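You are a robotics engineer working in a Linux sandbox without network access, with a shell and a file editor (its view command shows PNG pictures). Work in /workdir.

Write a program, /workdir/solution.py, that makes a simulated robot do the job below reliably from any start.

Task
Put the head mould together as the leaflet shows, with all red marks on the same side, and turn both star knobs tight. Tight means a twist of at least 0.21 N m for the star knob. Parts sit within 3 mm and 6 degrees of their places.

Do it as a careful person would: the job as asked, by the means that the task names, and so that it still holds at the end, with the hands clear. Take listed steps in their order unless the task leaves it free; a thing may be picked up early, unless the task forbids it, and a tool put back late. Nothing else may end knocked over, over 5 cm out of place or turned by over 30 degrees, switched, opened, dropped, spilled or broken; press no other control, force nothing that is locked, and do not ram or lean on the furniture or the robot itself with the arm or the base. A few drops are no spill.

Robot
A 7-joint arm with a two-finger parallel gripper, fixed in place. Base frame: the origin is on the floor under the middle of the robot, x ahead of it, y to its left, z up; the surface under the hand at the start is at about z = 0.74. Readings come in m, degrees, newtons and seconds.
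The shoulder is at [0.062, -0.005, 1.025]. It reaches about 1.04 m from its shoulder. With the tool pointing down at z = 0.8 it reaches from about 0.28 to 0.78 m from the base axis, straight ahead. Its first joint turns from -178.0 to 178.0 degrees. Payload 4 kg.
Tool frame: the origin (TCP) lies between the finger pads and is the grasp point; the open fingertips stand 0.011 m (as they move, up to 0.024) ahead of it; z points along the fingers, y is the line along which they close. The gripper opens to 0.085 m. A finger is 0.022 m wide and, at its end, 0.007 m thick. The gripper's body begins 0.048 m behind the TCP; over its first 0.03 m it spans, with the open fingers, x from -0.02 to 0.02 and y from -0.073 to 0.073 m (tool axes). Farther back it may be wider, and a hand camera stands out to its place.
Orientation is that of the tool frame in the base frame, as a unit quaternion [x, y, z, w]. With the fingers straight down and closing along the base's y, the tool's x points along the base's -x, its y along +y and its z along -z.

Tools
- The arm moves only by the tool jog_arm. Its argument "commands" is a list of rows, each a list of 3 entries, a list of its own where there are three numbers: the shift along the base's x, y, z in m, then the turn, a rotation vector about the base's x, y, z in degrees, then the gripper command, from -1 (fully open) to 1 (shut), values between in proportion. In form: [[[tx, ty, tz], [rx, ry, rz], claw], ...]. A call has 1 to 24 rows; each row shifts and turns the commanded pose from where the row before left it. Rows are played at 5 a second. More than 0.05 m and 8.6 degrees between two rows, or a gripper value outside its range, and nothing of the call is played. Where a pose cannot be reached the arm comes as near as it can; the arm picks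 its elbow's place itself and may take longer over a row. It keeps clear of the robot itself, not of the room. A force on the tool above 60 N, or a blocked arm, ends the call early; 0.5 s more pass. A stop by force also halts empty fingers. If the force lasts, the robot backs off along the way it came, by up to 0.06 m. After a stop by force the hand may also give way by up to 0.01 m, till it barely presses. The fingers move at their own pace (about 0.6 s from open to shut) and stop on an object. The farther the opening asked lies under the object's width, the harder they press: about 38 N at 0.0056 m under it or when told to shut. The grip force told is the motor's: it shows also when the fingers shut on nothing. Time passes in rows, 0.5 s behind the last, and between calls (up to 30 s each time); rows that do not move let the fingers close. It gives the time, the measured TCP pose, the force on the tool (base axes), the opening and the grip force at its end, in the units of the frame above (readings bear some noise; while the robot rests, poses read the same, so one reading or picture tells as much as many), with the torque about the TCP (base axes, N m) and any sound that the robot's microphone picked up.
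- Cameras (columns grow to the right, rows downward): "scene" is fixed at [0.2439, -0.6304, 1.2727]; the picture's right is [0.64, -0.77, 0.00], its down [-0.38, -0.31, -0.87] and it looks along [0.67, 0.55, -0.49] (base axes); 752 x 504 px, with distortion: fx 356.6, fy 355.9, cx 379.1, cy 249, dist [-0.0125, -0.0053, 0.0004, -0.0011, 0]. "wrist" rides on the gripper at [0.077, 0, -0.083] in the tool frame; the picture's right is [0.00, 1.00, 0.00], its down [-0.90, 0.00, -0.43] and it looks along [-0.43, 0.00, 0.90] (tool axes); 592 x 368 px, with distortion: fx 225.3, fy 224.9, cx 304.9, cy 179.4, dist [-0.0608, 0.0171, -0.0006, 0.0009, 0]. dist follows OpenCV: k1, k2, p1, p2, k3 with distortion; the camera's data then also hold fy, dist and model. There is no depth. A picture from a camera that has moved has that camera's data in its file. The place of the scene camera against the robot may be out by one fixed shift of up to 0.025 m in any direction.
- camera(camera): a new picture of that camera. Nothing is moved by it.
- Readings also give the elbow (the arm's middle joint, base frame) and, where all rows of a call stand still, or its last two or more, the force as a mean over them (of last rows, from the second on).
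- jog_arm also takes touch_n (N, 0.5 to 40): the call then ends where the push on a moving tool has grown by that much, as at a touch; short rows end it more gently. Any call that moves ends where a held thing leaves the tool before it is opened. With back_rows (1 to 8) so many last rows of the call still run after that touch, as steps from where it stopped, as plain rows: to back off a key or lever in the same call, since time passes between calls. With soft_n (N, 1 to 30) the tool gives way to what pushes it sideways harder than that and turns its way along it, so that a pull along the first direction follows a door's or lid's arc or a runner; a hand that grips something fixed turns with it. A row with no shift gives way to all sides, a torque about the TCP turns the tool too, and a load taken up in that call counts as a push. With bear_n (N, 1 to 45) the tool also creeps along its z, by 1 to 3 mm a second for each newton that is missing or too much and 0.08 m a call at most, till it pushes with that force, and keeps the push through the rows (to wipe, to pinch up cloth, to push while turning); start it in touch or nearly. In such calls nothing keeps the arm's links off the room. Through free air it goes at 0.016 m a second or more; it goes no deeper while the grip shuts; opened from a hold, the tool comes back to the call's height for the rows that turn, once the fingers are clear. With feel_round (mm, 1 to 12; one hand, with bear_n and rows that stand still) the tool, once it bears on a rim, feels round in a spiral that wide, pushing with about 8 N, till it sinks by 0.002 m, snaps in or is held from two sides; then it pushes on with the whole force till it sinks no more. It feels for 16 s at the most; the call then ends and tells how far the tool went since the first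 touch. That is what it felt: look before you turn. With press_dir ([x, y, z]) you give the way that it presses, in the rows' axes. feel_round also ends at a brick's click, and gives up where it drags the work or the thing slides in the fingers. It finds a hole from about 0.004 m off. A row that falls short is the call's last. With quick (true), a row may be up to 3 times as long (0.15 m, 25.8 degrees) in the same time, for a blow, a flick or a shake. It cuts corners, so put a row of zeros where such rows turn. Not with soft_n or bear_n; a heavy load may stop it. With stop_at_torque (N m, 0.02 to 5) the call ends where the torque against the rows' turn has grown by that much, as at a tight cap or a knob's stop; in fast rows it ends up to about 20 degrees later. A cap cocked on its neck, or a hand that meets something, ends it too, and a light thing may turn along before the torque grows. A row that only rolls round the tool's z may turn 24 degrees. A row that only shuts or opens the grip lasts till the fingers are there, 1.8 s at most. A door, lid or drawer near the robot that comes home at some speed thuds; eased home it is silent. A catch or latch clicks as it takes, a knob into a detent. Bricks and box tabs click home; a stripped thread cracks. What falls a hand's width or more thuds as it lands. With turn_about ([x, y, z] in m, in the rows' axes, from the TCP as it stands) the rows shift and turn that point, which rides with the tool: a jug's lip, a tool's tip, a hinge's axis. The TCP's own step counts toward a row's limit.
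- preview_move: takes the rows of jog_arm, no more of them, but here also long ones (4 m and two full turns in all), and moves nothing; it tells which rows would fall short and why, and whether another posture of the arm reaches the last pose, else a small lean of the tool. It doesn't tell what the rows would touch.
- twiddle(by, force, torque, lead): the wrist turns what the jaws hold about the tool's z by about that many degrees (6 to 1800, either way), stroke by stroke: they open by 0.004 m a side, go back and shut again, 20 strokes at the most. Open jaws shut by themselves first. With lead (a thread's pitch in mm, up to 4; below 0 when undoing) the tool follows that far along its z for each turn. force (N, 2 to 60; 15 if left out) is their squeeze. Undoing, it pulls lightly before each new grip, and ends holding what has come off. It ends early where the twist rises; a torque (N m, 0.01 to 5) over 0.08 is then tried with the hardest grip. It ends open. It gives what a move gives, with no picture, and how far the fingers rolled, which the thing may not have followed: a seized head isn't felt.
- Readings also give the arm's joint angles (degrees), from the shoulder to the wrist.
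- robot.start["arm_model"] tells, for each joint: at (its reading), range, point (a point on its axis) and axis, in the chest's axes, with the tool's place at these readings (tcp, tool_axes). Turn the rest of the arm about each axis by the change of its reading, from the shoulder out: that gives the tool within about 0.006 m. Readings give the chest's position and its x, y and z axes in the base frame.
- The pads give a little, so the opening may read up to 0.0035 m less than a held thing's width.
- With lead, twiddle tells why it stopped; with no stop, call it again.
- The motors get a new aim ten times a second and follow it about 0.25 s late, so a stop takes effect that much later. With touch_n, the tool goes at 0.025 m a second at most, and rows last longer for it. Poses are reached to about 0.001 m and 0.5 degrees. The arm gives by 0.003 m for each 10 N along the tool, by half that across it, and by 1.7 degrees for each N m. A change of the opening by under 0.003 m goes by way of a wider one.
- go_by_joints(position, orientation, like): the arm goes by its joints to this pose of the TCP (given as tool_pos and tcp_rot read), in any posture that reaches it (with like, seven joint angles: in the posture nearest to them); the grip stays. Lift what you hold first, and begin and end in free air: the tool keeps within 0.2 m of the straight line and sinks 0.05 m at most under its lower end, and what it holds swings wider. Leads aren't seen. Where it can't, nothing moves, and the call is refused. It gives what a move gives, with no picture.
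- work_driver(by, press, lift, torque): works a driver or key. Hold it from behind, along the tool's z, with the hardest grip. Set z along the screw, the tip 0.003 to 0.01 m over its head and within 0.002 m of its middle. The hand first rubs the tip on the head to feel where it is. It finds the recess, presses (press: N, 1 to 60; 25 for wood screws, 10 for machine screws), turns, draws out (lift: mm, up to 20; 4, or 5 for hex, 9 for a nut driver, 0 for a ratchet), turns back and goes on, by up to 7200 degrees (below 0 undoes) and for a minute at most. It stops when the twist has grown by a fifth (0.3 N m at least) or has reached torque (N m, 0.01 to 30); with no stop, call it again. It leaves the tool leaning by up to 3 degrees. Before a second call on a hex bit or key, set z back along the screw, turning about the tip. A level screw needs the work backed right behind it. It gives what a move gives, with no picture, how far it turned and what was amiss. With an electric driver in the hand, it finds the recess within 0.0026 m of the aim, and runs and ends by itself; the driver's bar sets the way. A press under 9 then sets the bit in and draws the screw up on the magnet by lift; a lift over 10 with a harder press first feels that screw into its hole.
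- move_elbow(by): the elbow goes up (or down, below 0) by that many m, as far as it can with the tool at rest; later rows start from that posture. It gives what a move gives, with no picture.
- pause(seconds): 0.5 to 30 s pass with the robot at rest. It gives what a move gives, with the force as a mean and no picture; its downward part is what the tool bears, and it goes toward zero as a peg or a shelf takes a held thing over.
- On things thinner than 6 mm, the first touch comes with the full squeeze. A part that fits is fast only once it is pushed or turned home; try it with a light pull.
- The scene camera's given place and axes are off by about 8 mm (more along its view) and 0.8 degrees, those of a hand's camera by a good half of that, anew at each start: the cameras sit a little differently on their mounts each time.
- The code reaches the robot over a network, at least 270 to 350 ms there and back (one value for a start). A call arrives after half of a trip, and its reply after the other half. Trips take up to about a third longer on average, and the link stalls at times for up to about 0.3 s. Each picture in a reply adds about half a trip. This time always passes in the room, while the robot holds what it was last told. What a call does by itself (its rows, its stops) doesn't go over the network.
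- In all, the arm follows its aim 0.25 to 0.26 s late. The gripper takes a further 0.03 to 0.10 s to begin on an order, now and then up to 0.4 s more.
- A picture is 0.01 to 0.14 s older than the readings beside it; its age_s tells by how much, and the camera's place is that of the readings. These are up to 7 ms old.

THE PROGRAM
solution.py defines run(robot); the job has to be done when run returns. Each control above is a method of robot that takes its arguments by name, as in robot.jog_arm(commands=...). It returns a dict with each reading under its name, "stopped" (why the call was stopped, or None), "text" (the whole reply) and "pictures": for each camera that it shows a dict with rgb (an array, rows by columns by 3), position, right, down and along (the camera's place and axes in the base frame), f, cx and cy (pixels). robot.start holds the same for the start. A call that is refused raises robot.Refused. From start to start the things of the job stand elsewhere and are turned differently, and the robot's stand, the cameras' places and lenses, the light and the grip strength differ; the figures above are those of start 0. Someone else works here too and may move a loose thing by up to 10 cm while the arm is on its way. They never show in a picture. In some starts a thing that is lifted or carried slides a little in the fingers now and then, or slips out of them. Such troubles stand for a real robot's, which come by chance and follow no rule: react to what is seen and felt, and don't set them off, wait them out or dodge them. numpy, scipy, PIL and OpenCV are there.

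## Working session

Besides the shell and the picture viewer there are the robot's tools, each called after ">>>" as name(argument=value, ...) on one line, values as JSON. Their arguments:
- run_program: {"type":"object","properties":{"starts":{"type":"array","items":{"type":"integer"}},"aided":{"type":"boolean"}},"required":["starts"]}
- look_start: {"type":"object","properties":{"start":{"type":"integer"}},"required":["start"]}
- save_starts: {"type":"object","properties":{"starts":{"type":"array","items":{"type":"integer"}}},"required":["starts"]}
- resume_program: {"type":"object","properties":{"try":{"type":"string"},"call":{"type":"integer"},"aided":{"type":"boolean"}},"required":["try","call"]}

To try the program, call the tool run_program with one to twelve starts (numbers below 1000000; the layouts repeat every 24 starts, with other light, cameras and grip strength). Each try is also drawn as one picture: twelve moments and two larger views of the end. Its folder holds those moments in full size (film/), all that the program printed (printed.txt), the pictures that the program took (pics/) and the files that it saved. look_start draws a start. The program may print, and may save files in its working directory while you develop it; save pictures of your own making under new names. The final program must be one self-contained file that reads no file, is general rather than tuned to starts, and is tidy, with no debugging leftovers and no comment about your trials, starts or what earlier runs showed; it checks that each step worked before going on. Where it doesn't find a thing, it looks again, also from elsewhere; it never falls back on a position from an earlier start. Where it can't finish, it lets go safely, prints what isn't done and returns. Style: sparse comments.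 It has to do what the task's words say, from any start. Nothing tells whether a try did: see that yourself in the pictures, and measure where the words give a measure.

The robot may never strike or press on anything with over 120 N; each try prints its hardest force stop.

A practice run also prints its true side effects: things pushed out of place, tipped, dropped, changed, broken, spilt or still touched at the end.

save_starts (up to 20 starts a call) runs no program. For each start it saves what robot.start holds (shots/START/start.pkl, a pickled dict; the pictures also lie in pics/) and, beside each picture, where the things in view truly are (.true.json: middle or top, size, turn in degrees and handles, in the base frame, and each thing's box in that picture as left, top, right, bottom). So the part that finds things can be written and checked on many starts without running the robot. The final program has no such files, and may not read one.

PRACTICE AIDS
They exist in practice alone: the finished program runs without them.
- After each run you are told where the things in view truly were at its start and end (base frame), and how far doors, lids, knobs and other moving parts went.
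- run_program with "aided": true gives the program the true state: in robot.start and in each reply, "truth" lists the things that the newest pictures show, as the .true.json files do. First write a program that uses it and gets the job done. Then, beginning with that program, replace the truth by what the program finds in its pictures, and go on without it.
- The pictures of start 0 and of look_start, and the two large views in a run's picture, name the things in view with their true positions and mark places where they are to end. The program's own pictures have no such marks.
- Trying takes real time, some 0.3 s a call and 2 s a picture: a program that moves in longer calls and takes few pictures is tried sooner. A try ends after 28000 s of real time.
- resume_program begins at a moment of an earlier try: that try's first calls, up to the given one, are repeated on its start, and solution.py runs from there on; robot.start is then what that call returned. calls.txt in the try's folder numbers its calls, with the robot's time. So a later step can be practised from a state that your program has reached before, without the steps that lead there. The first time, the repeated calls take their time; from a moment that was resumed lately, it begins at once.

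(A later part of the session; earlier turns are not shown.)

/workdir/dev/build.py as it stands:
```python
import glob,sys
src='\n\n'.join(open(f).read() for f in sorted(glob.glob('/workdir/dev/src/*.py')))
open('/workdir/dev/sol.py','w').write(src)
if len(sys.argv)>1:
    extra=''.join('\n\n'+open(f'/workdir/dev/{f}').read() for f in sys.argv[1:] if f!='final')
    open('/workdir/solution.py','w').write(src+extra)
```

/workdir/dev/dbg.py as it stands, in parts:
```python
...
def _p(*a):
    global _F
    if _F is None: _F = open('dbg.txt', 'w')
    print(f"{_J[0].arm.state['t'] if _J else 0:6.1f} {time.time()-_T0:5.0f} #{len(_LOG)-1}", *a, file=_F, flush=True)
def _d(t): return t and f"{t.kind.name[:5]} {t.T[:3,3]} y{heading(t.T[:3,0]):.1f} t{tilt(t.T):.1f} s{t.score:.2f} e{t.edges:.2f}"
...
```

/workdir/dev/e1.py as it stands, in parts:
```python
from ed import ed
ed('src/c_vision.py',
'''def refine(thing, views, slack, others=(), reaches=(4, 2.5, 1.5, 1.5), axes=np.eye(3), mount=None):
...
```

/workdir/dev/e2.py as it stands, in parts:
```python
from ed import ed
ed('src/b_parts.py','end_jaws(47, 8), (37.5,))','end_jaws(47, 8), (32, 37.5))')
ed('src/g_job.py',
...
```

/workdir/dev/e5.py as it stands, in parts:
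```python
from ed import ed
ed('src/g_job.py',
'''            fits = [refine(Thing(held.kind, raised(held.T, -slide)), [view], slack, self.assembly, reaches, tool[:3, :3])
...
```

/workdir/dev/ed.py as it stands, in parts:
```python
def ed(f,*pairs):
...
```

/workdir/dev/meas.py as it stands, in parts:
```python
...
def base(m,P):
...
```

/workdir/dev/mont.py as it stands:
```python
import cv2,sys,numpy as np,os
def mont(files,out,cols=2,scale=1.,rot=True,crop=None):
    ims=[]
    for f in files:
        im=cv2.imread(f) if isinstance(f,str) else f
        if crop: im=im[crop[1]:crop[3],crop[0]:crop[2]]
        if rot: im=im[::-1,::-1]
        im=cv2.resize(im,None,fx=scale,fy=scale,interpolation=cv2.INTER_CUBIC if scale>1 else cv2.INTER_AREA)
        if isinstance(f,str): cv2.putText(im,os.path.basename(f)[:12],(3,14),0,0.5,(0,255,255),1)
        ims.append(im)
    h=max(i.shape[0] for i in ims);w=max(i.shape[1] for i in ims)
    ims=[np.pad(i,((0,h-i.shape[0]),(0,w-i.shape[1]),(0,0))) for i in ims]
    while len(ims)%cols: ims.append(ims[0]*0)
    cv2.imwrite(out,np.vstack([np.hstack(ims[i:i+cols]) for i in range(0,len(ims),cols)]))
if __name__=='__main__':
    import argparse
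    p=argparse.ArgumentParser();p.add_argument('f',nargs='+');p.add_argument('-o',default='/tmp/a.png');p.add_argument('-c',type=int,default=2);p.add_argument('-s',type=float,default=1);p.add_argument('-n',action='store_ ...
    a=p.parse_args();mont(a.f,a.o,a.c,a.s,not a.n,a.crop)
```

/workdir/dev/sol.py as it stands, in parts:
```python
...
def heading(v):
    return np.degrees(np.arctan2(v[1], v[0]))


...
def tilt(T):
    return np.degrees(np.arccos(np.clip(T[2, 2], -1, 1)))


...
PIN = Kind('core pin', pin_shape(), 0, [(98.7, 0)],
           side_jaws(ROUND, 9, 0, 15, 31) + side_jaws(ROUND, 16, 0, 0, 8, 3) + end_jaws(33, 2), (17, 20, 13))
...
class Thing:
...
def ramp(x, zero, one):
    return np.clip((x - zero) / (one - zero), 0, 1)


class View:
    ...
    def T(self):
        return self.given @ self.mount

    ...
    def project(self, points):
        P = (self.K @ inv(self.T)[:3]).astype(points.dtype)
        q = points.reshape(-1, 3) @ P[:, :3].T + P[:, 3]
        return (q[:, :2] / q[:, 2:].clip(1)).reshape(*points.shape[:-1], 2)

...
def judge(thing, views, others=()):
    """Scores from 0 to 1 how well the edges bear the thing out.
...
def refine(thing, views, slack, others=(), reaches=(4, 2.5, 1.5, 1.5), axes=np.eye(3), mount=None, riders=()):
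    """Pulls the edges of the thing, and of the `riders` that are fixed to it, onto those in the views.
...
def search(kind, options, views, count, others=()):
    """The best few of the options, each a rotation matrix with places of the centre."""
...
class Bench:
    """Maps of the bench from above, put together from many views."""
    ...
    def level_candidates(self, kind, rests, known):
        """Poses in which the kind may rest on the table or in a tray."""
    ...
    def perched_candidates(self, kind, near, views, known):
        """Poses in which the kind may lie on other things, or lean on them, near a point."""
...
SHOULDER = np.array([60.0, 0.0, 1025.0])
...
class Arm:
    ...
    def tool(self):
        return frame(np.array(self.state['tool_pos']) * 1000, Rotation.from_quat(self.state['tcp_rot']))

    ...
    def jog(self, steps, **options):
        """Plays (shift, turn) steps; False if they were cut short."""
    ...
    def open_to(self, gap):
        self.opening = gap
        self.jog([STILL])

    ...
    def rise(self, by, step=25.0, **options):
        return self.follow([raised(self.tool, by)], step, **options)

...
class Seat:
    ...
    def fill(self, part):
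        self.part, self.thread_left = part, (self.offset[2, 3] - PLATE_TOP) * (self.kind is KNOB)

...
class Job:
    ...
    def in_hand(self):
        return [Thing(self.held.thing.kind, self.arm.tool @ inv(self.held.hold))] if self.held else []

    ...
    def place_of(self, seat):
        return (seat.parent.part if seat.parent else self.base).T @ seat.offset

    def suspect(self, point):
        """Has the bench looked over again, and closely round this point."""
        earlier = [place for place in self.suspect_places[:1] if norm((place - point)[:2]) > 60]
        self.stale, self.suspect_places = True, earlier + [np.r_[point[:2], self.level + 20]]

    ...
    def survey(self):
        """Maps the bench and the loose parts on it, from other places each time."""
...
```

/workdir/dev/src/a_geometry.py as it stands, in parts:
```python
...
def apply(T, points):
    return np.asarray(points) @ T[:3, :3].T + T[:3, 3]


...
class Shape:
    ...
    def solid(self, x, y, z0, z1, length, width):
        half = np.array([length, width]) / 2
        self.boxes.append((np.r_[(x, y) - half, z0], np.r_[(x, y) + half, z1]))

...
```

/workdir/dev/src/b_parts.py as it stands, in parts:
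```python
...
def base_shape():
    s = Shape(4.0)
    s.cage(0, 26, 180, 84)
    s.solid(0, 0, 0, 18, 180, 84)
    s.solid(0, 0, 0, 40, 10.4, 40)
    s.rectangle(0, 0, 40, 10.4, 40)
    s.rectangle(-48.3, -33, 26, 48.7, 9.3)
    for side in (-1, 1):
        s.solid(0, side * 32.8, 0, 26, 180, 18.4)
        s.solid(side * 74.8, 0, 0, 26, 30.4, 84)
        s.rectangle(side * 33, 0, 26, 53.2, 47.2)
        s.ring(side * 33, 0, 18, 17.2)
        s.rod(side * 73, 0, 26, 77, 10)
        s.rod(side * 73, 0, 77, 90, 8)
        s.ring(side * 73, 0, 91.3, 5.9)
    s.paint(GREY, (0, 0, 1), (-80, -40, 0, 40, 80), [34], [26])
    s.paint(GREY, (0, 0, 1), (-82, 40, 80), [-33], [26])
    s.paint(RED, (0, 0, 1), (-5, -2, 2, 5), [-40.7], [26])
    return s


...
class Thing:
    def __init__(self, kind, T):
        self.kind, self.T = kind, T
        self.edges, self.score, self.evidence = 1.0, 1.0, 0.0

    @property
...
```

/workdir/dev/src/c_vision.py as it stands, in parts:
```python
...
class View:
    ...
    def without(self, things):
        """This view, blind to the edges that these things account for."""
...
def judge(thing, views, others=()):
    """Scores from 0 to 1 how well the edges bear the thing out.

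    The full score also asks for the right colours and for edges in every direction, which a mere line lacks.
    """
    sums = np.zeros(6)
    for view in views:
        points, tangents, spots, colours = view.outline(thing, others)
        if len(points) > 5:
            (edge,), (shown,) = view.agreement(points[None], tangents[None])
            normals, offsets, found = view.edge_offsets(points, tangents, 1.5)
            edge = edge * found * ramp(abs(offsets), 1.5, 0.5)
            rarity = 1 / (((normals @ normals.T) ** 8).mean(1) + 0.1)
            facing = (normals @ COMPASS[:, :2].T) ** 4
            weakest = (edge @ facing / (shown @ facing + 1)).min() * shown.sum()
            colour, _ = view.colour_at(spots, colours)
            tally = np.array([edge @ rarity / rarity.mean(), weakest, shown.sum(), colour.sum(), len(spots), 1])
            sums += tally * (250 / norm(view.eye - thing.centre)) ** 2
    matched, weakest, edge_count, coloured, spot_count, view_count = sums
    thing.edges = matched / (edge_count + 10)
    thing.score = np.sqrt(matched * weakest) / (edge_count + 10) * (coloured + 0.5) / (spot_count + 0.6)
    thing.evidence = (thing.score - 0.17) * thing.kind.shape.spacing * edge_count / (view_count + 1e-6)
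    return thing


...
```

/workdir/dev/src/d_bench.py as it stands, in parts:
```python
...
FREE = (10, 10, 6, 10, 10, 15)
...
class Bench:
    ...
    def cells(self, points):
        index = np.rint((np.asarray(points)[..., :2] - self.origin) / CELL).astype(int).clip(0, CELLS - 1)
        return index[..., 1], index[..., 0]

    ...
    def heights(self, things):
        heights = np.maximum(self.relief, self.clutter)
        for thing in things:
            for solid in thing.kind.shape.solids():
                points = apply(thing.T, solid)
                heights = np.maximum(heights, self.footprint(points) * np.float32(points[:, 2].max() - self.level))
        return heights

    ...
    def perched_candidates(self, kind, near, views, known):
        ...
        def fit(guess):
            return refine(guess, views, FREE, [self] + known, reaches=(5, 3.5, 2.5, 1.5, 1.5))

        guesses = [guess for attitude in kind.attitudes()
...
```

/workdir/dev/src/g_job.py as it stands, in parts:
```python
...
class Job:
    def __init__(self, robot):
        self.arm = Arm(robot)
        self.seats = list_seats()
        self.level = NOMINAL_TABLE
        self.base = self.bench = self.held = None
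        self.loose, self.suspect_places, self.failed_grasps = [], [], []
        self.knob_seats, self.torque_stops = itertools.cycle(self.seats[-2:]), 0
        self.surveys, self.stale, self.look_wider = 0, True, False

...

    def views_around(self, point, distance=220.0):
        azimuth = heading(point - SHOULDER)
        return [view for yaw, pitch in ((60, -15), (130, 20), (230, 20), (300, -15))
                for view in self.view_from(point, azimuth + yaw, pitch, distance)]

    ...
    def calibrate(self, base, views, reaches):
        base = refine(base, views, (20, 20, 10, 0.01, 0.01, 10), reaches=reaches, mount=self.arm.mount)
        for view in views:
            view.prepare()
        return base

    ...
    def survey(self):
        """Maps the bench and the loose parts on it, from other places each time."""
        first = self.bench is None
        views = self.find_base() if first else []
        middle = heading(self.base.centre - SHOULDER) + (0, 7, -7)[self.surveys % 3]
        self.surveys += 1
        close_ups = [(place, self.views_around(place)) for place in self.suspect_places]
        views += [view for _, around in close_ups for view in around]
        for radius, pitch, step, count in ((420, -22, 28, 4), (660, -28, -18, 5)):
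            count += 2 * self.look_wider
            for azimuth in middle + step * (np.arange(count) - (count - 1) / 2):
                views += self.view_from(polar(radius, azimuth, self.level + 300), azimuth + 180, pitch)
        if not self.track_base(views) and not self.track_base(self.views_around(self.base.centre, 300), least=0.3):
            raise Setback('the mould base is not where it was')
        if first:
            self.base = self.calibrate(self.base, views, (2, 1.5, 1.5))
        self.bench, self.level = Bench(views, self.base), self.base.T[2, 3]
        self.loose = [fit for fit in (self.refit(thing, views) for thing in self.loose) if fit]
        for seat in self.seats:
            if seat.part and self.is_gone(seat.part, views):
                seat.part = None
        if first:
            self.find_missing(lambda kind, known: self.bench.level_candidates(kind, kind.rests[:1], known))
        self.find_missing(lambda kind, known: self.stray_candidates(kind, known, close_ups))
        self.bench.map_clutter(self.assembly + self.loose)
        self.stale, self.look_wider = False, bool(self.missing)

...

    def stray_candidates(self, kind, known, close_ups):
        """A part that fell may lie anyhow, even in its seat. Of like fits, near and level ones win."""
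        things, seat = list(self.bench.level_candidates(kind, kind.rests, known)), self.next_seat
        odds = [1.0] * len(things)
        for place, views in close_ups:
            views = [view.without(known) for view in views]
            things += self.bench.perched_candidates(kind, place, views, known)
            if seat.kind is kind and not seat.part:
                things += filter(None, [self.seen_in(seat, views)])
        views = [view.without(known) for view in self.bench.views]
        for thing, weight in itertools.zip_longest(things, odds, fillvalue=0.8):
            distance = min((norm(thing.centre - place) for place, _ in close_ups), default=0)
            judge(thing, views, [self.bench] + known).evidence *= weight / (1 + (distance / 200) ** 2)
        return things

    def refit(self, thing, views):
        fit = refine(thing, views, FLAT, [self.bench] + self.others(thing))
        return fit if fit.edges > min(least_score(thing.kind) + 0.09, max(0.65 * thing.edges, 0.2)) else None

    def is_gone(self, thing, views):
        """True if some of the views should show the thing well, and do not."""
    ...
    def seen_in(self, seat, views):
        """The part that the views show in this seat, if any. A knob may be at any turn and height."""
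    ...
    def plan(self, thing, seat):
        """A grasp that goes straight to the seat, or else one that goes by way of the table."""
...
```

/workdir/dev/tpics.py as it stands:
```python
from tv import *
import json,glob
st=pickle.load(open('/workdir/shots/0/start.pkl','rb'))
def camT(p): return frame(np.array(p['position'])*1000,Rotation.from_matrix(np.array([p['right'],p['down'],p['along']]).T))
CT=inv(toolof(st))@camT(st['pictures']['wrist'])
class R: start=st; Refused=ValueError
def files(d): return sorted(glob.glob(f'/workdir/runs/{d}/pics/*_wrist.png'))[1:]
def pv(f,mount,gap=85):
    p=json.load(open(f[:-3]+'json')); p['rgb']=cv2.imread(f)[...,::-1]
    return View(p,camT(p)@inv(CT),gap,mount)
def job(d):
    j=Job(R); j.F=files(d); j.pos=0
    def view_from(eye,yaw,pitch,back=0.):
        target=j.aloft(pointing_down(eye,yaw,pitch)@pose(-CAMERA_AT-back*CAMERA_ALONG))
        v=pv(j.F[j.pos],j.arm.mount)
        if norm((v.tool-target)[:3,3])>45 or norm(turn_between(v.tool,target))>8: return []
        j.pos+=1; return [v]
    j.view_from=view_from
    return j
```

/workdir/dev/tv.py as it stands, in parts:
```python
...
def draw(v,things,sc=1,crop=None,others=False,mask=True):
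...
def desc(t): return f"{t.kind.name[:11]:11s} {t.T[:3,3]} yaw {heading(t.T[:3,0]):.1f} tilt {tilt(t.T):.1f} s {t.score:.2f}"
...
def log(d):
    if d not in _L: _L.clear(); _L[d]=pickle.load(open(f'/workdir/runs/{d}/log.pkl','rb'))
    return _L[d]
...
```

```bash
cd /workdir/dev; cat > /tmp/a.py <<'E'
from tv import *
import glob,re
names={'core':'core pin','sprue':'sprue bush','star':'star knob'}
for f in sorted(glob.glob('/workdir/runs/0*/dbg.txt')):
    d=f.split('/')[-2]
    if int(d[:3])<14: continue
    L=open(f).read().split('\n')
    if not os.path.exists(f'/workdir/runs/{d}/log.pkl'): continue
    for k,l in enumerate(L):
        if '  choose' in l and L[k+1].split()[0] in names:
            i=int(l.split('#')[1].split()[0]); rows=[]
            if i<16: continue
            tr=[np.array(x['centre'])*1000 for q in range(i-10,i+1) for x in (log(d)[q][3] or []) if x['name']==names[L[k+1].split()[0]]]
            for m in L[k+1:k+4]:
                g=re.search(r'\[(.*)\] y(\S+) t(\S+) s(\S+) e(\S+) ev',m)
                if not g: break
                p=np.array(g[1].split(),float); dist=min([norm(p-c) for c in tr],default=999)
                rows.append(f"{'T' if dist<27 else '-'} t{float(g[3]):3.0f} s{g[4]} e{g[5]}")
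            print(d,i,L[k+1].split()[0],' | '.join(rows))
E
./py /tmp/a.py | tail -90
```

```text
015_start16 28 core - t 98 s0.30 e0.30 | T t 80 s0.36 e0.36 | - t100 s0.26 e0.26
015_start16 47 core - t 96 s0.29 e0.29 | - t 93 s0.29 e0.29 | - t 97 s0.27 e0.27
015_start16 66 core - t 98 s0.26 e0.26 | T t 79 s0.34 e0.34 | T t 80 s0.32 e0.32
015_start21 27 core T t  1 s0.63 e0.63 | T t  1 s0.63 e0.63 | T t 13 s0.36 e0.37
016_start0 67 star T t  0 s0.44 e0.60 | T t  2 s0.46 e0.59 | T t  3 s0.46 e0.59
016_start11 29 core T t 99 s0.33 e0.37 | T t101 s0.34 e0.37 | - t 99 s0.19 e0.25
016_start11 50 core T t 99 s0.28 e0.33 | T t104 s0.26 e0.30 | T t102 s0.25 e0.30
016_start16 28 core T t 74 s0.25 e0.31 | T t124 s0.20 e0.24 | - t 98 s0.15 e0.23
016_start16 54 core T t 97 s0.29 e0.36 | T t 96 s0.29 e0.37 | T t 96 s0.28 e0.36
016_start16 69 core T t 98 s0.27 e0.32 | T t 93 s0.27 e0.33 | T t 93 s0.26 e0.33
016_start16 84 core T t 98 s0.28 e0.35 | T t 93 s0.28 e0.34 | T t 93 s0.27 e0.34
016_start16 99 core T t 98 s0.28 e0.35 | T t 93 s0.30 e0.37 | T t 93 s0.30 e0.36
016_start16 114 core T t 98 s0.28 e0.34 | T t 92 s0.29 e0.34 | T t 92 s0.29 e0.34
016_start16 255 sprue T t  1 s0.51 e0.65 | T t  0 s0.50 e0.66 | - t171 s0.13 e0.21
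016_start16 275 star T t 90 s0.19 e0.39 | - t 89 s0.12 e0.19 | - t  0 s0.14 e0.19
016_start16 289 star T t 90 s0.29 e0.41 | - t 88 s0.13 e0.15 | - t  0 s0.11 e0.14
016_start16 304 star T t  0 s0.47 e0.56 | T t  3 s0.45 e0.56 | T t  3 s0.45 e0.56
016_start21 27 core T t  0 s0.59 e0.67 | T t  0 s0.59 e0.67 | T t  0 s0.59 e0.66
016_start21 47 core T t  0 s0.59 e0.64 | T t  0 s0.59 e0.64 | T t  0 s0.59 e0.64
016_start21 203 sprue T t  0 s0.52 e0.67 | T t  1 s0.57 e0.67 | T t  1 s0.57 e0.67
016_start21 218 sprue T t 84 s0.39 e0.46 | T t 84 s0.39 e0.45 | T t 84 s0.39 e0.45
016_start21 240 sprue T t 84 s0.36 e0.42 | T t 84 s0.37 e0.43 | T t 84 s0.36 e0.42
016_start21 262 star T t  9 s0.37 e0.45 | T t  1 s0.36 e0.42 | T t  6 s0.35 e0.41
016_start21 288 star T t179 s0.25 e0.60 | T t178 s0.26 e0.58 | T t178 s0.25 e0.59
017_start18 27 core T t141 s0.28 e0.45 | T t141 s0.28 e0.45 | T t141 s0.27 e0.45
017_start18 53 core T t  0 s0.52 e0.61 | T t  0 s0.52 e0.61 | T t  0 s0.52 e0.61
017_start18 311 sprue T t 83 s0.29 e0.36 | T t 88 s0.30 e0.36 | T t 89 s0.29 e0.35
017_start18 333 sprue T t 84 s0.42 e0.51 | T t 84 s0.42 e0.51 | T t 86 s0.16 e0.28
017_start18 355 star T t 55 s0.35 e0.41 | T t 55 s0.35 e0.41 | T t 56 s0.35 e0.41
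017_start18 374 star T t 55 s0.39 e0.44 | T t 55 s0.39 e0.44 | T t 55 s0.39 e0.44
017_start18 394 star T t  0 s0.48 e0.64 | T t  2 s0.48 e0.64 | T t  3 s0.47 e0.63
017_start18 413 star T t 90 s0.34 e0.42 | T t 89 s0.37 e0.43 | T t 89 s0.36 e0.42
017_start20 28 core T t 99 s0.31 e0.38 | T t102 s0.32 e0.38 | T t 94 s0.31 e0.37
017_start20 40 core T t 99 s0.32 e0.39 | T t 97 s0.32 e0.39 | T t100 s0.32 e0.38
017_start20 66 core T t 98 s0.35 e0.40 | T t 97 s0.34 e0.39 | - t107 s0.26 e0.31
023_start97 75 star T t179 s0.42 e0.54 | T t178 s0.42 e0.55 | T t177 s0.42 e0.54
026_start252 32 core - t 98 s0.03 e0.22 | - t  0 s0.11 e0.14 | - t100 s0.12 e0.21
026_start252 47 core - t 99 s0.04 e0.20 | - t 98 s0.03 e0.20 | - t 99 s0.04 e0.26
026_start252 61 core - t 99 s0.04 e0.15 | - t 99 s0.05 e0.26 | - t 98 s0.04 e0.24
026_start252 75 core - t 98 s0.03 e0.22 | - t 98 s0.03 e0.25 | - t  0 s0.05 e0.18
026_start252 90 core - t 98 s0.03 e0.20 | - t 98 s0.04 e0.29 | - t 99 s0.04 e0.25
026_start252 104 core - t 99 s0.17 e0.23 | - t  0 s0.06 e0.16 | - t  0 s0.13 e0.20
026_start252 118 core - t 98 s0.02 e0.22 | - t 99 s0.03 e0.22 | - t 98 s0.10 e0.21
```

```bash
cd /workdir/dev; cat > /tmp/a.py <<'E'
from tpics import *
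j=job('028_start1010'); j.survey(); V0=j.bench.views
j.loose=[t for t in j.loose if t.kind is not PIN]
j.seats[0].fill(Thing(PIN,j.place_of(j.seats[0])))
j.pos=[i for i,f in enumerate(j.F) if '110_' in f][0]
j.suspect(np.array([500,31,0.]))
oc=Bench.choose
def ch(s,w,c):
    for t in sorted(c,key=lambda t:-t.score)[:4]:
        b=judge(Thing(t.kind,t.T),V0,[s,j.base])
        print('   ',desc(t),t.centre,round(t.edges,2),'before',round(b.score,2),round(b.edges,2),[round(judge(Thing(t.kind,t.T),[v],[s,j.base]).edges,2).item() for v in s.views[:4]])
    t=max(c,key=lambda t:t.score)
    if not os.path.exists('/tmp/b.png'): mont([draw(v,[t],6,28,mask=False) for v in s.views[:4]]+[draw(v,[Thing(PIN,t.T)],6,28,mask=False)*0+cv2.resize(cv2.getRectSubPix(v.image[...,::-1].copy(),(56,56),tuple(v.project(t.centre))).clip(0,255).astype(np.uint8),None,fx=6,fy=6,interpolation=cv2.INTER_CUBIC) for v in s.views[:4]],'/tmp/b.png',4)
    return oc(s,w,c)
Bench.choose=ch
for k in range(4): j.survey(); print(j.pos)
E
rm -f /tmp/b.png; ./py /tmp/a.py
```

```text
    core pin    [495.54  11.42 770.68] yaw -67.5 tilt 120.4 s 0.18 [498.04  25.43 762.33] 0.29 before 0.06 0.14 [0.3, 0.25, 0.21, 0.25]
    core pin    [576.16  65.26 768.79] yaw -149.3 tilt 97.0 s 0.18 [592.51  64.5  766.77] 0.32 before 0.26 0.35 [0.29, 0.15, 0.49, 0.3]
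    core pin    [495.82  10.99 758.75] yaw 90.0 tilt 21.7 s 0.16 [496.49  17.07 774.08] 0.22 before 0.05 0.11 [0.34, 0.15, 0.11, 0.18]
    core pin    [709.76 176.37 752.31] yaw -90.6 tilt 98.0 s 0.08 [709.94 192.71 750.  ] 0.27 before 0.03 0.2 [0.22, 0.23, 0.0, 0.21]
25
    core pin    [856.18 155.59 749.29] yaw 0.5 tilt 101.5 s 0.27 [840.01 155.49 745.99] 0.33 before 0.13 0.2 [0.0, 0.0, 0.0, 0.0]
    core pin    [832.53 156.06 739.6 ] yaw -0.0 tilt 0.0 s 0.13 [832.53 156.06 756.1 ] 0.22 before 0.09 0.17 [0.0, 0.0, 0.0, 0.0]
    core pin    [ 831.9  -255.65  739.63] yaw -0.0 tilt 0.0 s 0.11 [ 831.9  -255.65  756.13] 0.18 before 0.11 0.19 [0.0, 0.0, 0.0, 0.0]
    core pin    [691.64 542.71 739.63] yaw -0.0 tilt 0.0 s 0.08 [691.64 542.71 756.13] 0.21 before 0.06 0.16 [0.0, 0.0, 0.0, 0.0]
34Traceback (most recent call last):
  File "/tmp/a.py", line 16, in <module>
    for k in range(4): j.survey(); print(j.pos)
                       ~~~~~~~~^^
  File "/workdir/dev/sol.py", line 1338, in survey
    self.find_missing(lambda kind, known: self.stray_candidates(kind, known, close_ups))
    ~~~~~~~~~~~~~~~~~^^^^^^^^^^^^^^^^^^^^^^^^^^^^^^^^^^^^^^^^^^^^^^^^^^^^^^^^^^^^^^^^^^^
  File "/workdir/dev/sol.py", line 1345, in find_missing
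    self.loose += self.bench.choose(self.missing, things)
                  ~~~~~~~~~~~~~~~~~^^^^^^^^^^^^^^^^^^^^^^
  File "/tmp/a.py", line 12, in ch
    t=max(c,key=lambda t:t.score)
ValueError: max() iterable argument is empty
```

View /tmp/b.png

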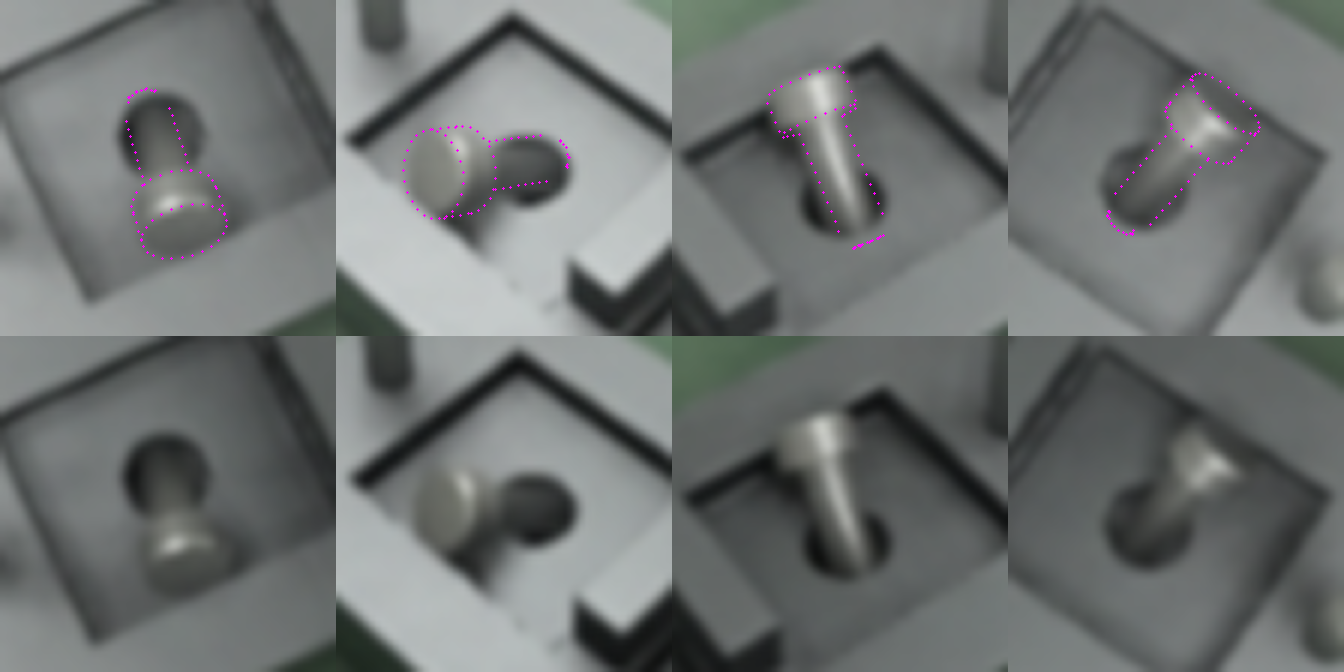

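```bash
cd /workdir/dev; grep -n "evidence" src/*.py dbg.py | cut -c1-170; cat > /tmp/e.py <<'E'
from ed import ed
ed('src/b_parts.py',"""        self.edges, self.score, self.evidence = 1.0, 1.0, 0.0
""","""        self.edges, self.score, self.weight = 1.0, 1.0, 0.0

    @property
    def evidence(self):
        return (self.score - 0.17) * self.weight
""")
ed('src/c_vision.py',"    thing.evidence = (thing.score - 0.17) * thing.kind.shape.spacing * edge_count / (view_count + 1e-6)","    thing.weight = thing.kind.shape.spacing * edge_count / (view_count + 1e-6)")
ed('src/g_job.py',
("    def stray_candidates(","    def refit("),
'''    def stray_candidates(self, kind, known, close_ups):
        """A part that fell may lie anyhow, even in its seat. Of like fits, near and level ones win.

        After a search in vain, a faint fit counts for more if the first survey showed nothing there.
        """
        level, perched, seat = list(self.bench.level_candidates(kind, kind.rests, known)), [], self.next_seat
        for place, views in close_ups:
            views = [view.without(known) for view in views]
            perched += self.bench.perched_candidates(kind, place, views, known)
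            if seat.kind is kind and not seat.part:
                perched += filter(None, [self.seen_in(seat, views)])
        views, cover = [view.without(known) for view in self.bench.views], [self.bench] + known
        for thing in level + perched:
            distance = min((norm(thing.centre - place) for place, _ in close_ups), default=0)
            judge(thing, views, cover).weight *= (0.8 if thing in perched else 1) / (1 + (distance / 200) ** 2)
            if self.look_wider and 0 < distance < 150:
                thing.score += min(0.08, thing.score - judge(Thing(kind, thing.T), self.first_views, cover).score)
        return level + perched

''',
"        self.loose, self.suspect_places, self.failed_grasps = [], [], []\n","        self.loose, self.suspect_places, self.failed_grasps, self.first_views = [], [], [], []\n",
"            self.base = self.calibrate(self.base, views, (2, 1.5, 1.5))\n","            self.base, self.first_views = self.calibrate(self.base, views, (2, 1.5, 1.5)), views\n",
"""    def views_around(self, point, distance=220.0):
        azimuth = heading(point - SHOULDER)
""","""    def views_around(self, point, distance=220.0, turn=0.0):
        azimuth = heading(point - SHOULDER) + turn
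""",
"""        middle = heading(self.base.centre - SHOULDER) + (0, 7, -7)[self.surveys % 3]
        self.surveys += 1
        close_ups = [(place, self.views_around(place)) for place in self.suspect_places]
""","""        turn = next(self.survey_turns)
        middle = heading(self.base.centre - SHOULDER) + turn
        close_ups = [(place, self.views_around(place, turn=3 * turn * self.look_wider))
                     for place in self.suspect_places]
""",
"        self.surveys, self.stale, self.look_wider = 0, True, False","        self.survey_turns, self.stale, self.look_wider = itertools.cycle((0, 7, -7)), True, False")
E
./py /tmp/e.py; python3 build.py; grep -n "surveys" src/*.py; cat > /tmp/a.py <<'E'
from tpics import *
j=job('028_start1010'); j.survey(); next(j.survey_turns)
j.loose=[t for t in j.loose if t.kind is not PIN]
j.seats[0].fill(Thing(PIN,j.place_of(j.seats[0])))
j.pos=[i for i,f in enumerate(j.F) if '110_' in f][0]
j.suspect(np.array([500,31,0.]))
oc=Bench.choose
va=j.views_around; j.views_around=lambda p,d=220,turn=0: va(p,d)
def ch(s,w,c):
    for t in sorted(c,key=lambda t:-t.evidence)[:3]: print('   ',desc(t),t.centre,round(t.edges,2),round(t.evidence,1))
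    return oc(s,w,c)
Bench.choose=ch
for k in range(4):
    j.survey(); print(j.pos)
    for t in j.loose:
        if t.kind is PIN:
            p=j.plan(t,j.seats[1]); print(p and (p[0].tool[:3,3],180-tilt(p[0].tool),p[0].width,p[0].cost,tilt(p[2])))
    j.loose=[t for t in j.loose if t.kind is not PIN]; j.look_wider=True
E
./py /tmp/a.py
```

```text
src/b_parts.py:180:        self.edges, self.score, self.evidence = 1.0, 1.0, 0.0
src/c_vision.py:177:    thing.evidence = (thing.score - 0.17) * thing.kind.shape.spacing * edge_count / (view_count + 1e-6)
src/c_vision.py:183:    return max(twins, key=lambda twin: twin.evidence)
src/d_bench.py:127:        best = sorted(map(fit, sorted(guesses, key=lambda guess: guess.score)[-50:]), key=lambda thing: thing.evidence)
src/d_bench.py:131:                thing = max(thing, fit(guess), key=lambda thing: thing.evidence)
src/d_bench.py:137:        for thing in sorted(candidates, key=lambda thing: -thing.evidence):
src/g_job.py:195:            best = max([best, *map(fit, self.search_base(views, self.base.centre, 140))], key=lambda fit: fit.evidence)
src/g_job.py:247:            judge(thing, views, [self.bench] + known).evidence *= weight / (1 + (distance / 200) ** 2)
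src/g_job.py:344:        if best_twin(fit, views, [self.bench] + self.others(thing)).evidence > fit.evidence + 40:
dbg.py:40:_wrap(Bench, 'choose', lambda s, r, b, w, c: len(w) < 6 and c and _p('  choose', *['\n            ' + _d(t) + f' ev{t.evidence:.0f}' for t in sorted(c, key=lamb
    core pin    [495.56  11.51 770.41] yaw -106.6 tilt 119.5 s 0.20 [498.21  25.62 762.29] 0.33 2.0
    core pin    [575.88  65.66 769.09] yaw -147.8 tilt 96.4 s 0.20 [592.24  64.69 767.23] 0.31 0.9
    core pin    [560.07  37.68 787.53] yaw 77.7 tilt 132.6 s 0.15 [555.2   26.56 776.36] 0.22 -1.8
34
    core pin    [470.39  28.54 751.51] yaw 136.7 tilt 13.1 s 0.27 [466.73  27.83 767.58] 0.32 2.7
    core pin    [559.44  37.13 787.67] yaw 69.6 tilt 136.2 s 0.17 [555.25  26.51 775.76] 0.19 0.4
    core pin    [577.05  42.94 768.  ] yaw 130.8 tilt 82.1 s 0.16 [560.8   41.22 770.26] 0.2 -0.9
49Traceback (most recent call last):
  File "/tmp/a.py", line 17, in <module>
    p=j.plan(t,j.seats[1]); print(p and (p[0].tool[:3,3],180-tilt(p[0].tool),p[0].width,p[0].cost,tilt(p[2])))
                                                                                                  ~~~~^^^^^^
  File "/workdir/dev/sol.py", line 56, in tilt
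    return np.degrees(np.arccos(np.clip(T[2, 2], -1, 1)))
                                        ~^^^^^^
TypeError: 'NoneType' object is not subscriptable
```

```bash
cd /workdir/dev; sed -n 68,158p src/a_geometry.py; cat > /tmp/e.py <<'E'
from ed import ed
ed('src/b_parts.py',"    s.solid(0, 0, 0, 18, 180, 84)\n","    s.solid(0, 0, 0, 10, 180, 84)\n    s.solid(0, 0, 0, 18, 50, 84)\n",
"        s.solid(0, side * 32.8, 0, 26, 180, 18.4)\n","        s.solid(0, side * 25, 0, 18, 180, 34)\n        s.solid(side * 65.5, 0, 0, 18, 49, 84)\n        s.solid(0, side * 32.8, 0, 26, 180, 18.4)\n")
ed('src/d_bench.py',"""            return refine(guess, views, FREE, [self] + known, reaches=(5, 3.5, 2.5, 1.5, 1.5))
""","""            thing = refine(guess, views, FREE, [self] + known, reaches=(5, 3.5, 2.5, 1.5, 1.5))
            skin = apply(thing.T, kind.centre + kind.skin)
            sunk = solid.reshape(heights.shape)[self.cells(skin)] + self.level > skin[:, 2] + 3
            thing.score *= ramp(sunk.mean(), 0.4, 0.1)
            return thing
""")
E
./py /tmp/e.py; python3 build.py; sed -i 's/tilt(p\[2\])/p[2] is not None and tilt(p[2])/' /tmp/a.py; time ./py /tmp/a.py
```

```text
    return np.array(list(itertools.product(*zip(lo, hi))), float)


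COMPASS = np.array([direction(angle) for angle in range(0, 360, 15)])


class Shape:
    """Solids that hide things, edges that show in pictures and spots of known colour."""

    def __init__(self, spacing):
        self.spacing = spacing
        self.boxes, self.rods = [], []
        self.edges, self.spots = np.zeros((0, 6)), np.zeros((0, 7))

    def line(self, a, b):
        a, b = np.array(a, float), np.array(b, float)
        n = max(1, round(norm(b - a) / self.spacing))
        points = a + np.outer((np.arange(n) + 0.8) / (n + 0.6), b - a)
        self.edges = np.vstack([self.edges, np.c_[points, np.tile(unit(b - a), (n, 1))]])

    def rectangle(self, x, y, z, length, width):
        for s in (-0.5, 0.5):
            self.line((x - length / 2, y + s * width, z), (x + length / 2, y + s * width, z))
            self.line((x + s * length, y - width / 2, z), (x + s * length, y + width / 2, z))

    def ring(self, x, y, z, diameter, squash=1.0, lobes=0.0):
        def curve(a):
            r = diameter / 2 + lobes * np.cos(6 * a)
            return np.c_[x + r * np.cos(a), y + squash * r * np.sin(a), np.full(len(a), z)]

        a = np.linspace(0, 2 * np.pi, max(8, round(np.pi * diameter / self.spacing)), endpoint=False)
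        self.edges = np.vstack([self.edges, np.c_[curve(a), unit(curve(a + 1e-3) - curve(a))]])

    def paint(self, colour, normal, xs, ys, zs):
        spots = [(*p, *normal, colour) for p in itertools.product(xs, ys, zs)]
        self.spots = np.vstack([self.spots, spots])

    def solid(self, x, y, z0, z1, length, width):
        half = np.array([length, width]) / 2
        self.boxes.append((np.r_[(x, y) - half, z0], np.r_[(x, y) + half, z1]))

    def cage(self, z0, z1, length, width):
        for z in (z0, z1):
            self.rectangle(0, 0, z, length, width)
        for x, y in corners((-length / 2, -width / 2), (length / 2, width / 2)):
            self.line((x, y, z0), (x, y, z1))

    def rod(self, x, y, z0, z1, diameter, colour=None):
        self.rods.append((x, y, z0, z1, diameter / 2))
        if colour is not None:
            for normal in map(direction, range(0, 360, 30)):
                px, py, _ = normal * diameter / 2
                self.paint(colour, normal, [x + px], [y + py], np.arange(z0 + 3, z1 - 1, 5))

    def solids(self):
        for lo, hi in self.boxes:
            yield corners(lo, hi)
        for x, y, z0, z1, radius in self.rods:
            yield np.array([direction(a) * radius + (x, y, z) for a in range(0, 360, 30) for z in (z0, z1)])

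    def hides(self, points, eye, skin=0.2):
        ray = eye - points + 1e-9
        hidden = np.zeros(len(points), bool)
        for lo, hi in self.boxes:
            a, b = (lo + skin - points) / ray, (hi - skin - points) / ray
            hidden |= np.maximum(a, b).min(1) > np.minimum(a, b).max(1).clip(0)
        for x, y, z0, z1, radius in self.rods:
            offset = points[:, :2] - (x, y)
            run = (ray[:, :2] ** 2).sum(1)
            middle = -(offset * ray[:, :2]).sum(1) / run
            half = np.sqrt((middle ** 2 - ((offset ** 2).sum(1) - (radius - skin) ** 2) / run).clip(0))
            a, b = (z0 + skin - points[:, 2]) / ray[:, 2], (z1 - skin - points[:, 2]) / ray[:, 2]
            enter = np.maximum(middle - half, np.minimum(a, b)).clip(0)
            hidden |= np.minimum(middle + half, np.maximum(a, b)) > enter
        return hidden

    def seen_from(self, eye, up):
        """Visible edges and spots. Upright faces mirror the bench, so their colour is left out."""
        edges = [self.edges]
        for x, y, z0, z1, radius in self.rods:
            towards = eye[:2] - (x, y)
            spread = np.degrees(np.arccos(min(1, radius / (norm(towards) + 1e-9))))
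            for side in (-spread, spread):
                px, py, _ = direction(heading(towards) + side) * radius
                heights = np.arange(z0 + self.spacing / 2, z1, self.spacing)
                edges.append(np.reshape([(x + px, y + py, z, 0, 0, 1) for z in heights], (-1, 6)))
        edges = np.vstack(edges)
        end_on = abs((unit(eye - edges[:, :3]) * edges[:, 3:]).sum(1)) > 0.96
        spots = self.spots[(self.spots[:, 3:6] @ up > 0.6) | (self.spots[:, 6] >= DARK)]
        facing = (unit(eye - spots[:, :3]) * spots[:, 3:6]).sum(1) > 0.35
        return edges[~end_on & ~self.hides(edges[:, :3], eye)], spots[facing & ~self.hides(spots[:, :3], eye)]
    core pin    [495.65  11.31 771.09] yaw -107.9 tilt 122.8 s 0.21 [497.98  24.98 762.15] 0.31 2.6
    core pin    [576.42  65.74 769.85] yaw 152.0 tilt 99.6 s 0.19 [592.65  64.6  767.11] 0.33 0.5
    core pin    [691.66 542.84 739.63] yaw -0.0 tilt 0.0 s 0.08 [691.66 542.84 756.13] 0.2 -1.7
34
    core pin    [495.1   11.29 770.8 ] yaw -97.1 tilt 123.6 s 0.29 [499.21  24.41 761.68] 0.32 7.8
    core pin    [495.17  11.49 770.84] yaw -70.1 tilt 121.6 s 0.28 [498.43  25.15 762.19] 0.31 7.2
    core pin    [ 830.65 -255.24  739.52] yaw 0.0 tilt 0.0 s 0.13 [ 830.65 -255.24  756.02] 0.21 -1.4
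49
(array([501.13,  26.6 , 789.99]), np.float64(40.0), 16, np.float64(17.0), np.float64(98.7))
    core pin    [495.42  11.4  771.37] yaw -76.5 tilt 122.5 s 0.31 [498.47  24.97 762.5 ] 0.34 9.2
    core pin    [495.26  11.17 770.6 ] yaw -104.8 tilt 123.1 s 0.30 [499.25  24.41 761.6 ] 0.34 8.6
    core pin    [559.61  35.   787.02] yaw 82.7 tilt 138.6 s 0.19 [555.02  25.09 774.65] 0.21 1.1
64
(array([494.1 ,   5.58, 791.55]), np.float64(23.99999999999997), 16, np.float64(15.051071313134495), np.float64(98.7))
    core pin    [495.4   11.21 770.43] yaw -81.4 tilt 121.8 s 0.30 [498.39  24.91 761.74] 0.34 9.2
    core pin    [495.3   11.52 769.92] yaw -104.3 tilt 118.0 s 0.29 [498.7   25.68 762.16] 0.33 8.7
    core pin    [555.22  17.56 765.47] yaw 52.0 tilt 82.6 s 0.22 [553.98  33.87 767.58] 0.24 5.1
79
(array([495.52,   9.08, 790.44]), np.float64(32.0), 16, np.float64(12.66), np.float64(98.7))
real	6m4.623s
user	10m9.649s
sys	0m1.093s
```

```bash
cd /workdir/runs; for f in 02[0-6]*/dbg.txt; do grep -B1 "slipped out" $f | grep -v "^--" | grep stop | sed "s|^|$(dirname $f) $(grep -m1 -o 'mould \[[^]]*\]' $f) |" | sed 's/stop \[.*row/row/; s/: the.* \[\( *[0-9][0-9][0-9]\.\)/ [\1/' | cut -c1-150; grep "slipped out" $f | awk '{printf "%s ", $6}'; done | head -70
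```

```text
023_start97 mould [460.7  87.4 739.9]  627.2   714 #63   row 22 [492.3 -14.2 875.8] [-0.2, 0.0, -0.4] gap 0.0 
star 025_start243 mould [522.8 -65.7 739.9]  475.3   666 #50   row 8 [474.5  68.  846.2] [0.6, 0.5, 2.3] gap 0.1 
upper 025_start245 mould [512.2  10.4 740.1]  279.9   356 #30   row 8 [469.2 139.5 827.4] [1.5, -1.0, 3.1] gap 0.0 
lower 025_start260 mould [587.3 -33.9 739.9]  481.8   642 #50   row 11 [534.4  34.  834.1] [0.6, -0.6, 0.5] gap 0.1 
025_start260 mould [587.3 -33.9 739.9]  751.4  1113 #78   row 13 [658.1 -18.9 874. ] [0.3, -0.9, 0.0] gap 0.1 
upper clamp 026_start246 mould [535.5  84.6 740.1]  278.1   369 #30   row 9 [518.2 279.1 813.4] [0.3, -0.6, 0.9] gap 0.2 
026_start246 mould [535.5  84.6 740.1]  498.8   674 #54   row 8 [740.9 151.2 807.7] [0.0, 0.3, 0.2] gap 0.0 
026_start246 mould [535.5  84.6 740.1]  688.0   954 #74   row 24 [539.6  84.8 875.1] [-0.5, -0.2, -0.1] gap 0.0 
lower upper clamp 026_start252 mould [427.4  80.1 739.9]  189.9   240 #20   row 9 [ 813.  -194.2  860.8] [0.8, 0.8, 0.8] gap 0.2 
core 
```

```bash
cd /workdir/dev; cat > drops2.py <<'E'
_carry, _follow = Job.carry, Arm.follow
_dropped = collections.Counter()
def _carry2(s, target):
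    seat = s.next_seat
    if _dropped[seat] >= _DROPS.get(seat.kind, 0) or 'insert' not in _TAG or getattr(s.held, 'tried', 0): return _carry(s, target)
    s.held.tried = 1; _dropped[seat] += 1; n = int(s._rng.integers(7, 30))
    def follow(arm, poses, *a, **k):
        Arm.follow = _follow
        _follow(arm, poses[:n], *a, **k); _p('DROP', n, len(poses), _d(s.in_hand[0]), 'in base', apply(inv(s.base.T), s.in_hand[0].T[:3, 3]))
        arm.opening = s.held.width + 8
        arm.jog([(s._rng.normal(0, 3, 3) * (1, 1, 0) + (0, 0, 3), np.zeros(3))] * 4); arm.rise(35); arm.open_to(0)
        return False
    Arm.follow = follow
    _carry(s, target)
def _rd(s, seat): seat.thread_left = 0
def _ti(s, seat): s.torque_stops = 3
_run2 = run
def run(robot):
    f = robot.start['pictures']['wrist']['position']
    Job.carry, Job.run_down, Job.tighten, Job._rng = _carry2, _rd, _ti, np.random.default_rng(int(sum(np.abs(f)) * 1e4))
    Job.finished = property(lambda s: all(x.done for x in s.seats[:_UPTO]))
    _run2(robot)
E
echo '_DROPS, _UPTO = {PIN: 2}, 2' > cfg.py; python3 build.py dbg.py cfg.py drops2.py
```

```text
(no output)
```

>>> run_program(starts=[300,301,302,303], aided=true)

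```text
start 300: the program ran to its end; ended at 1415 s after 622 calls; force stops 0; side effects: none; picture: runs/029_start300/film.png
truly, at the start (base frame, m): mould base middle [0.428, 0.08, 0.785], turned 68.0 degrees; core pin middle [0.895, -0.246, 0.756], turned -135.0 degrees; lower mould block middle [0.63, 0.297, 0.76], turned -98.0 degrees; upper mould block middle [0.791, 0.053, 0.752], turned 124.0 degrees; core pin middle [0.537, -0.296, 0.756], turned 138.0 degrees; lower mould block middle [0.63, 0.213, 0.76], turned -82.0 degrees; upper mould block middle [0.489, 0.235, 0.752], turned 27.0 degrees; clamp plate middle [0.656, -0.012, 0.745], turned -92.0 degrees; sprue bush middle [0.5, -0.196, 0.763], turned 5.0 degrees; star knob middle [0.557, -0.067, 0.75], turned -163.0 degrees; star knob middle [0.769, -0.299, 0.75], turned 64.0 degrees; pin tray middle [0.66, -0.25, 0.748], turned -90.0 degrees
truly, at the end (base frame, m): mould base middle [0.428, 0.08, 0.785], turned 68.0 degrees; core pin middle [0.433, 0.103, 0.763], turned 137.0 degrees; lower mould block middle [0.63, 0.297, 0.76], turned -98.0 degrees; upper mould block middle [0.791, 0.053, 0.752], turned 124.0 degrees; core pin middle [0.415, 0.05, 0.766], turned 116.0 degrees; lower mould block middle [0.63, 0.213, 0.76], turned -82.0 degrees; upper mould block middle [0.489, 0.235, 0.752], turned 27.0 degrees; clamp plate middle [0.656, -0.012, 0.745], turned -92.0 degrees; sprue bush middle [0.5, -0.196, 0.763], turned 5.0 degrees; star knob middle [0.557, -0.067, 0.75], turned -163.0 degrees; star knob middle [0.769, -0.299, 0.75], turned 64.0 degrees; pin tray middle [0.66, -0.25, 0.748], turned -90.0 degrees; drilled block middle [0.8, -0.16, 0.75], turned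 -90.0 degrees; leaflet middle [0.969, 0.0, 0.873], turned -90.0 degrees
Setback: the core pin slipped out of the fingers.
Setback: the core pin slipped out of the fingers.
Setback: the fingers did not close on the core pin.
Setback: the core pin slipped out of the fingers.
Setback: the fingers touched something beside the core pin.
Setback: no core pin was found that the hand can take.
Setback: no core pin was found that the hand can take.
Setback: no core pin was found that the hand can take.
Setback: no core pin was found that the hand can take.
Setback: no core pin was found that the hand can take.
Setback: no core pin was found that the hand can take.
Not done: 1 x core pin not fitted, 2 x lower block not fitted, 2 x upper block not fitted, 1 x clamp plate not fitted, 1 x sprue bush not fitted, 2 x star knob not fitted, star knobs not tight.

start 301: the program ran to its end; ended at 744 s after 345 calls; force stops 0; side effects: none; picture: runs/029_start301/film.png
truly, at the start (base frame, m): mould base middle [0.62, 0.063, 0.785], turned -94.0 degrees; core pin middle [0.508, -0.121, 0.756], turned -125.0 degrees; lower mould block middle [0.601, 0.333, 0.76], turned -96.0 degrees; upper mould block middle [0.695, 0.26, 0.756], turned -52.0 degrees; core pin middle [0.591, -0.228, 0.76], turned 37.0 degrees; lower mould block middle [0.604, 0.249, 0.76], turned -80.0 degrees; upper mould block middle [0.621, 0.465, 0.752], turned -149.0 degrees; clamp plate middle [0.717, 0.054, 0.745], turned -91.0 degrees; sprue bush middle [0.784, 0.094, 0.763], turned -33.0 degrees; star knob middle [0.478, 0.116, 0.75], turned -67.0 degrees; star knob middle [0.635, -0.066, 0.75], turned -172.0 degrees
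truly, at the end (base frame, m): mould base middle [0.62, 0.063, 0.785], turned -94.0 degrees; core pin middle [0.622, 0.096, 0.766], turned 58.0 degrees; lower mould block middle [0.601, 0.333, 0.76], turned -96.0 degrees; upper mould block middle [0.695, 0.26, 0.756], turned -52.0 degrees; core pin middle [0.618, 0.03, 0.766], turned 70.0 degrees; lower mould block middle [0.604, 0.249, 0.76], turned -80.0 degrees; upper mould block middle [0.621, 0.465, 0.752], turned -149.0 degrees; clamp plate middle [0.717, 0.054, 0.745], turned -91.0 degrees; sprue bush middle [0.784, 0.094, 0.763], turned -33.0 degrees; star knob middle [0.478, 0.116, 0.75], turned -67.0 degrees; star knob middle [0.635, -0.066, 0.75], turned -172.0 degrees; pin tray middle [0.66, -0.2, 0.748], turned -90.0 degrees; drilled block middle [0.8, -0.11, 0.75], turned -90.0 degrees; leaflet middle [0.969, 0.05, 0.873], turned -90.0 degrees
Setback: the core pin slipped out of the fingers.
Setback: the core pin slipped out of the fingers.
Setback: the core pin slipped out of the fingers.
Setback: the core pin slipped out of the fingers.
The mould is together and tight.

start 302: the program ran to its end; ended at 698 s after 322 calls; force stops 0; side effects: none; picture: runs/029_start302/film.png
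truly, at the start (base frame, m): mould base middle [0.581, 0.069, 0.785], turned -88.0 degrees; core pin middle [0.488, 0.069, 0.756], turned -12.0 degrees; lower mould block middle [0.59, 0.3, 0.76], turned 79.0 degrees; upper mould block middle [0.771, 0.245, 0.752], turned -93.0 degrees; core pin middle [0.625, -0.083, 0.756], turned 60.0 degrees; lower mould block middle [0.754, 0.03, 0.756], turned 163.0 degrees; upper mould block middle [0.684, 0.344, 0.756], turned 93.0 degrees; clamp plate middle [0.675, 0.068, 0.745], turned -93.0 degrees; sprue bush middle [0.736, -0.17, 0.763], turned -76.0 degrees; star knob middle [0.564, -0.326, 0.754], turned 142.0 degrees; star knob middle [0.582, -0.193, 0.754], turned 79.0 degrees; block tray middle [0.621, 0.305, 0.748], turned -87.0 degrees
truly, at the end (base frame, m): mould base middle [0.581, 0.069, 0.785], turned -88.0 degrees; core pin middle [0.582, 0.036, 0.766], turned -147.0 degrees; lower mould block middle [0.59, 0.3, 0.76], turned 79.0 degrees; upper mould block middle [0.771, 0.245, 0.752], turned -93.0 degrees; core pin middle [0.579, 0.102, 0.766], turned 43.0 degrees; lower mould block middle [0.754, 0.03, 0.756], turned 163.0 degrees; upper mould block middle [0.684, 0.344, 0.756], turned 93.0 degrees; clamp plate middle [0.675, 0.068, 0.745], turned -93.0 degrees; sprue bush middle [0.736, -0.17, 0.763], turned -76.0 degrees; star knob middle [0.564, -0.326, 0.754], turned 142.0 degrees; star knob middle [0.582, -0.193, 0.754], turned 79.0 degrees; pin tray middle [0.566, -0.254, 0.748], turned -82.0 degrees; drilled block middle [0.75, -0.11, 0.75], turned -90.0 degrees
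Setback: the core pin slipped out of the fingers.
Setback: the core pin slipped out of the fingers.
Setback: the core pin slipped out of the fingers.
The mould is together and tight.

start 303: the program ran to its end; ended at 1244 s after 547 calls; force stops 0; side effects: none; picture: runs/029_start303/film.png
truly, at the start (base frame, m): mould base middle [0.544, 0.015, 0.785], turned 103.0 degrees; core pin middle [0.706, -0.129, 0.756], turned 28.0 degrees; lower mould block middle [0.655, 0.358, 0.76], turned -82.0 degrees; upper mould block middle [0.503, 0.161, 0.752], turned 19.0 degrees; core pin middle [0.831, -0.216, 0.756], turned 34.0 degrees; lower mould block middle [0.679, 0.278, 0.76], turned -66.0 degrees; upper mould block middle [0.59, 0.255, 0.752], turned -154.0 degrees; clamp plate middle [0.681, 0.019, 0.745], turned -74.0 degrees; sprue bush middle [0.702, -0.186, 0.763], turned 70.0 degrees; star knob middle [0.788, 0.11, 0.75], turned -160.0 degrees; star knob middle [0.523, -0.199, 0.754], turned 58.0 degrees; pin tray middle [0.559, -0.242, 0.748], turned -77.0 degrees
truly, at the end (base frame, m): mould base middle [0.544, 0.015, 0.785], turned 103.0 degrees; core pin middle [0.551, -0.017, 0.766], turned -14.0 degrees; lower mould block middle [0.655, 0.358, 0.76], turned -82.0 degrees; upper mould block middle [0.503, 0.161, 0.752], turned 19.0 degrees; core pin middle [0.542, 0.03, 0.765], turned 116.0 degrees; lower mould block middle [0.679, 0.278, 0.76], turned -66.0 degrees; upper mould block middle [0.59, 0.255, 0.752], turned -154.0 degrees; clamp plate middle [0.681, 0.019, 0.745], turned -74.0 degrees; sprue bush middle [0.702, -0.186, 0.763], turned 70.0 degrees; star knob middle [0.788, 0.11, 0.75], turned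 -160.0 degrees; star knob middle [0.523, -0.199, 0.754], turned 58.0 degrees; pin tray middle [0.559, -0.242, 0.748], turned -77.0 degrees; drilled block middle [0.8, -0.11, 0.75], turned -90.0 degrees
Setback: the core pin slipped out of the fingers.
Setback: the core pin slipped out of the fingers.
Setback: the core pin slipped out of the fingers.
Setback: the core pin is not where it was.
Setback: the core pin slipped out of the fingers.
Setback: no core pin was found that the hand can take.
Setback: no core pin was found that the hand can take.
Setback: no core pin was found that the hand can take.
Setback: no core pin was found that the hand can take.
Not done: 1 x core pin not fitted, 2 x lower block not fitted, 2 x upper block not fitted, 1 x clamp plate not fitted, 1 x sprue bush not fitted, 2 x star knob not fitted, star knobs not tight.
```

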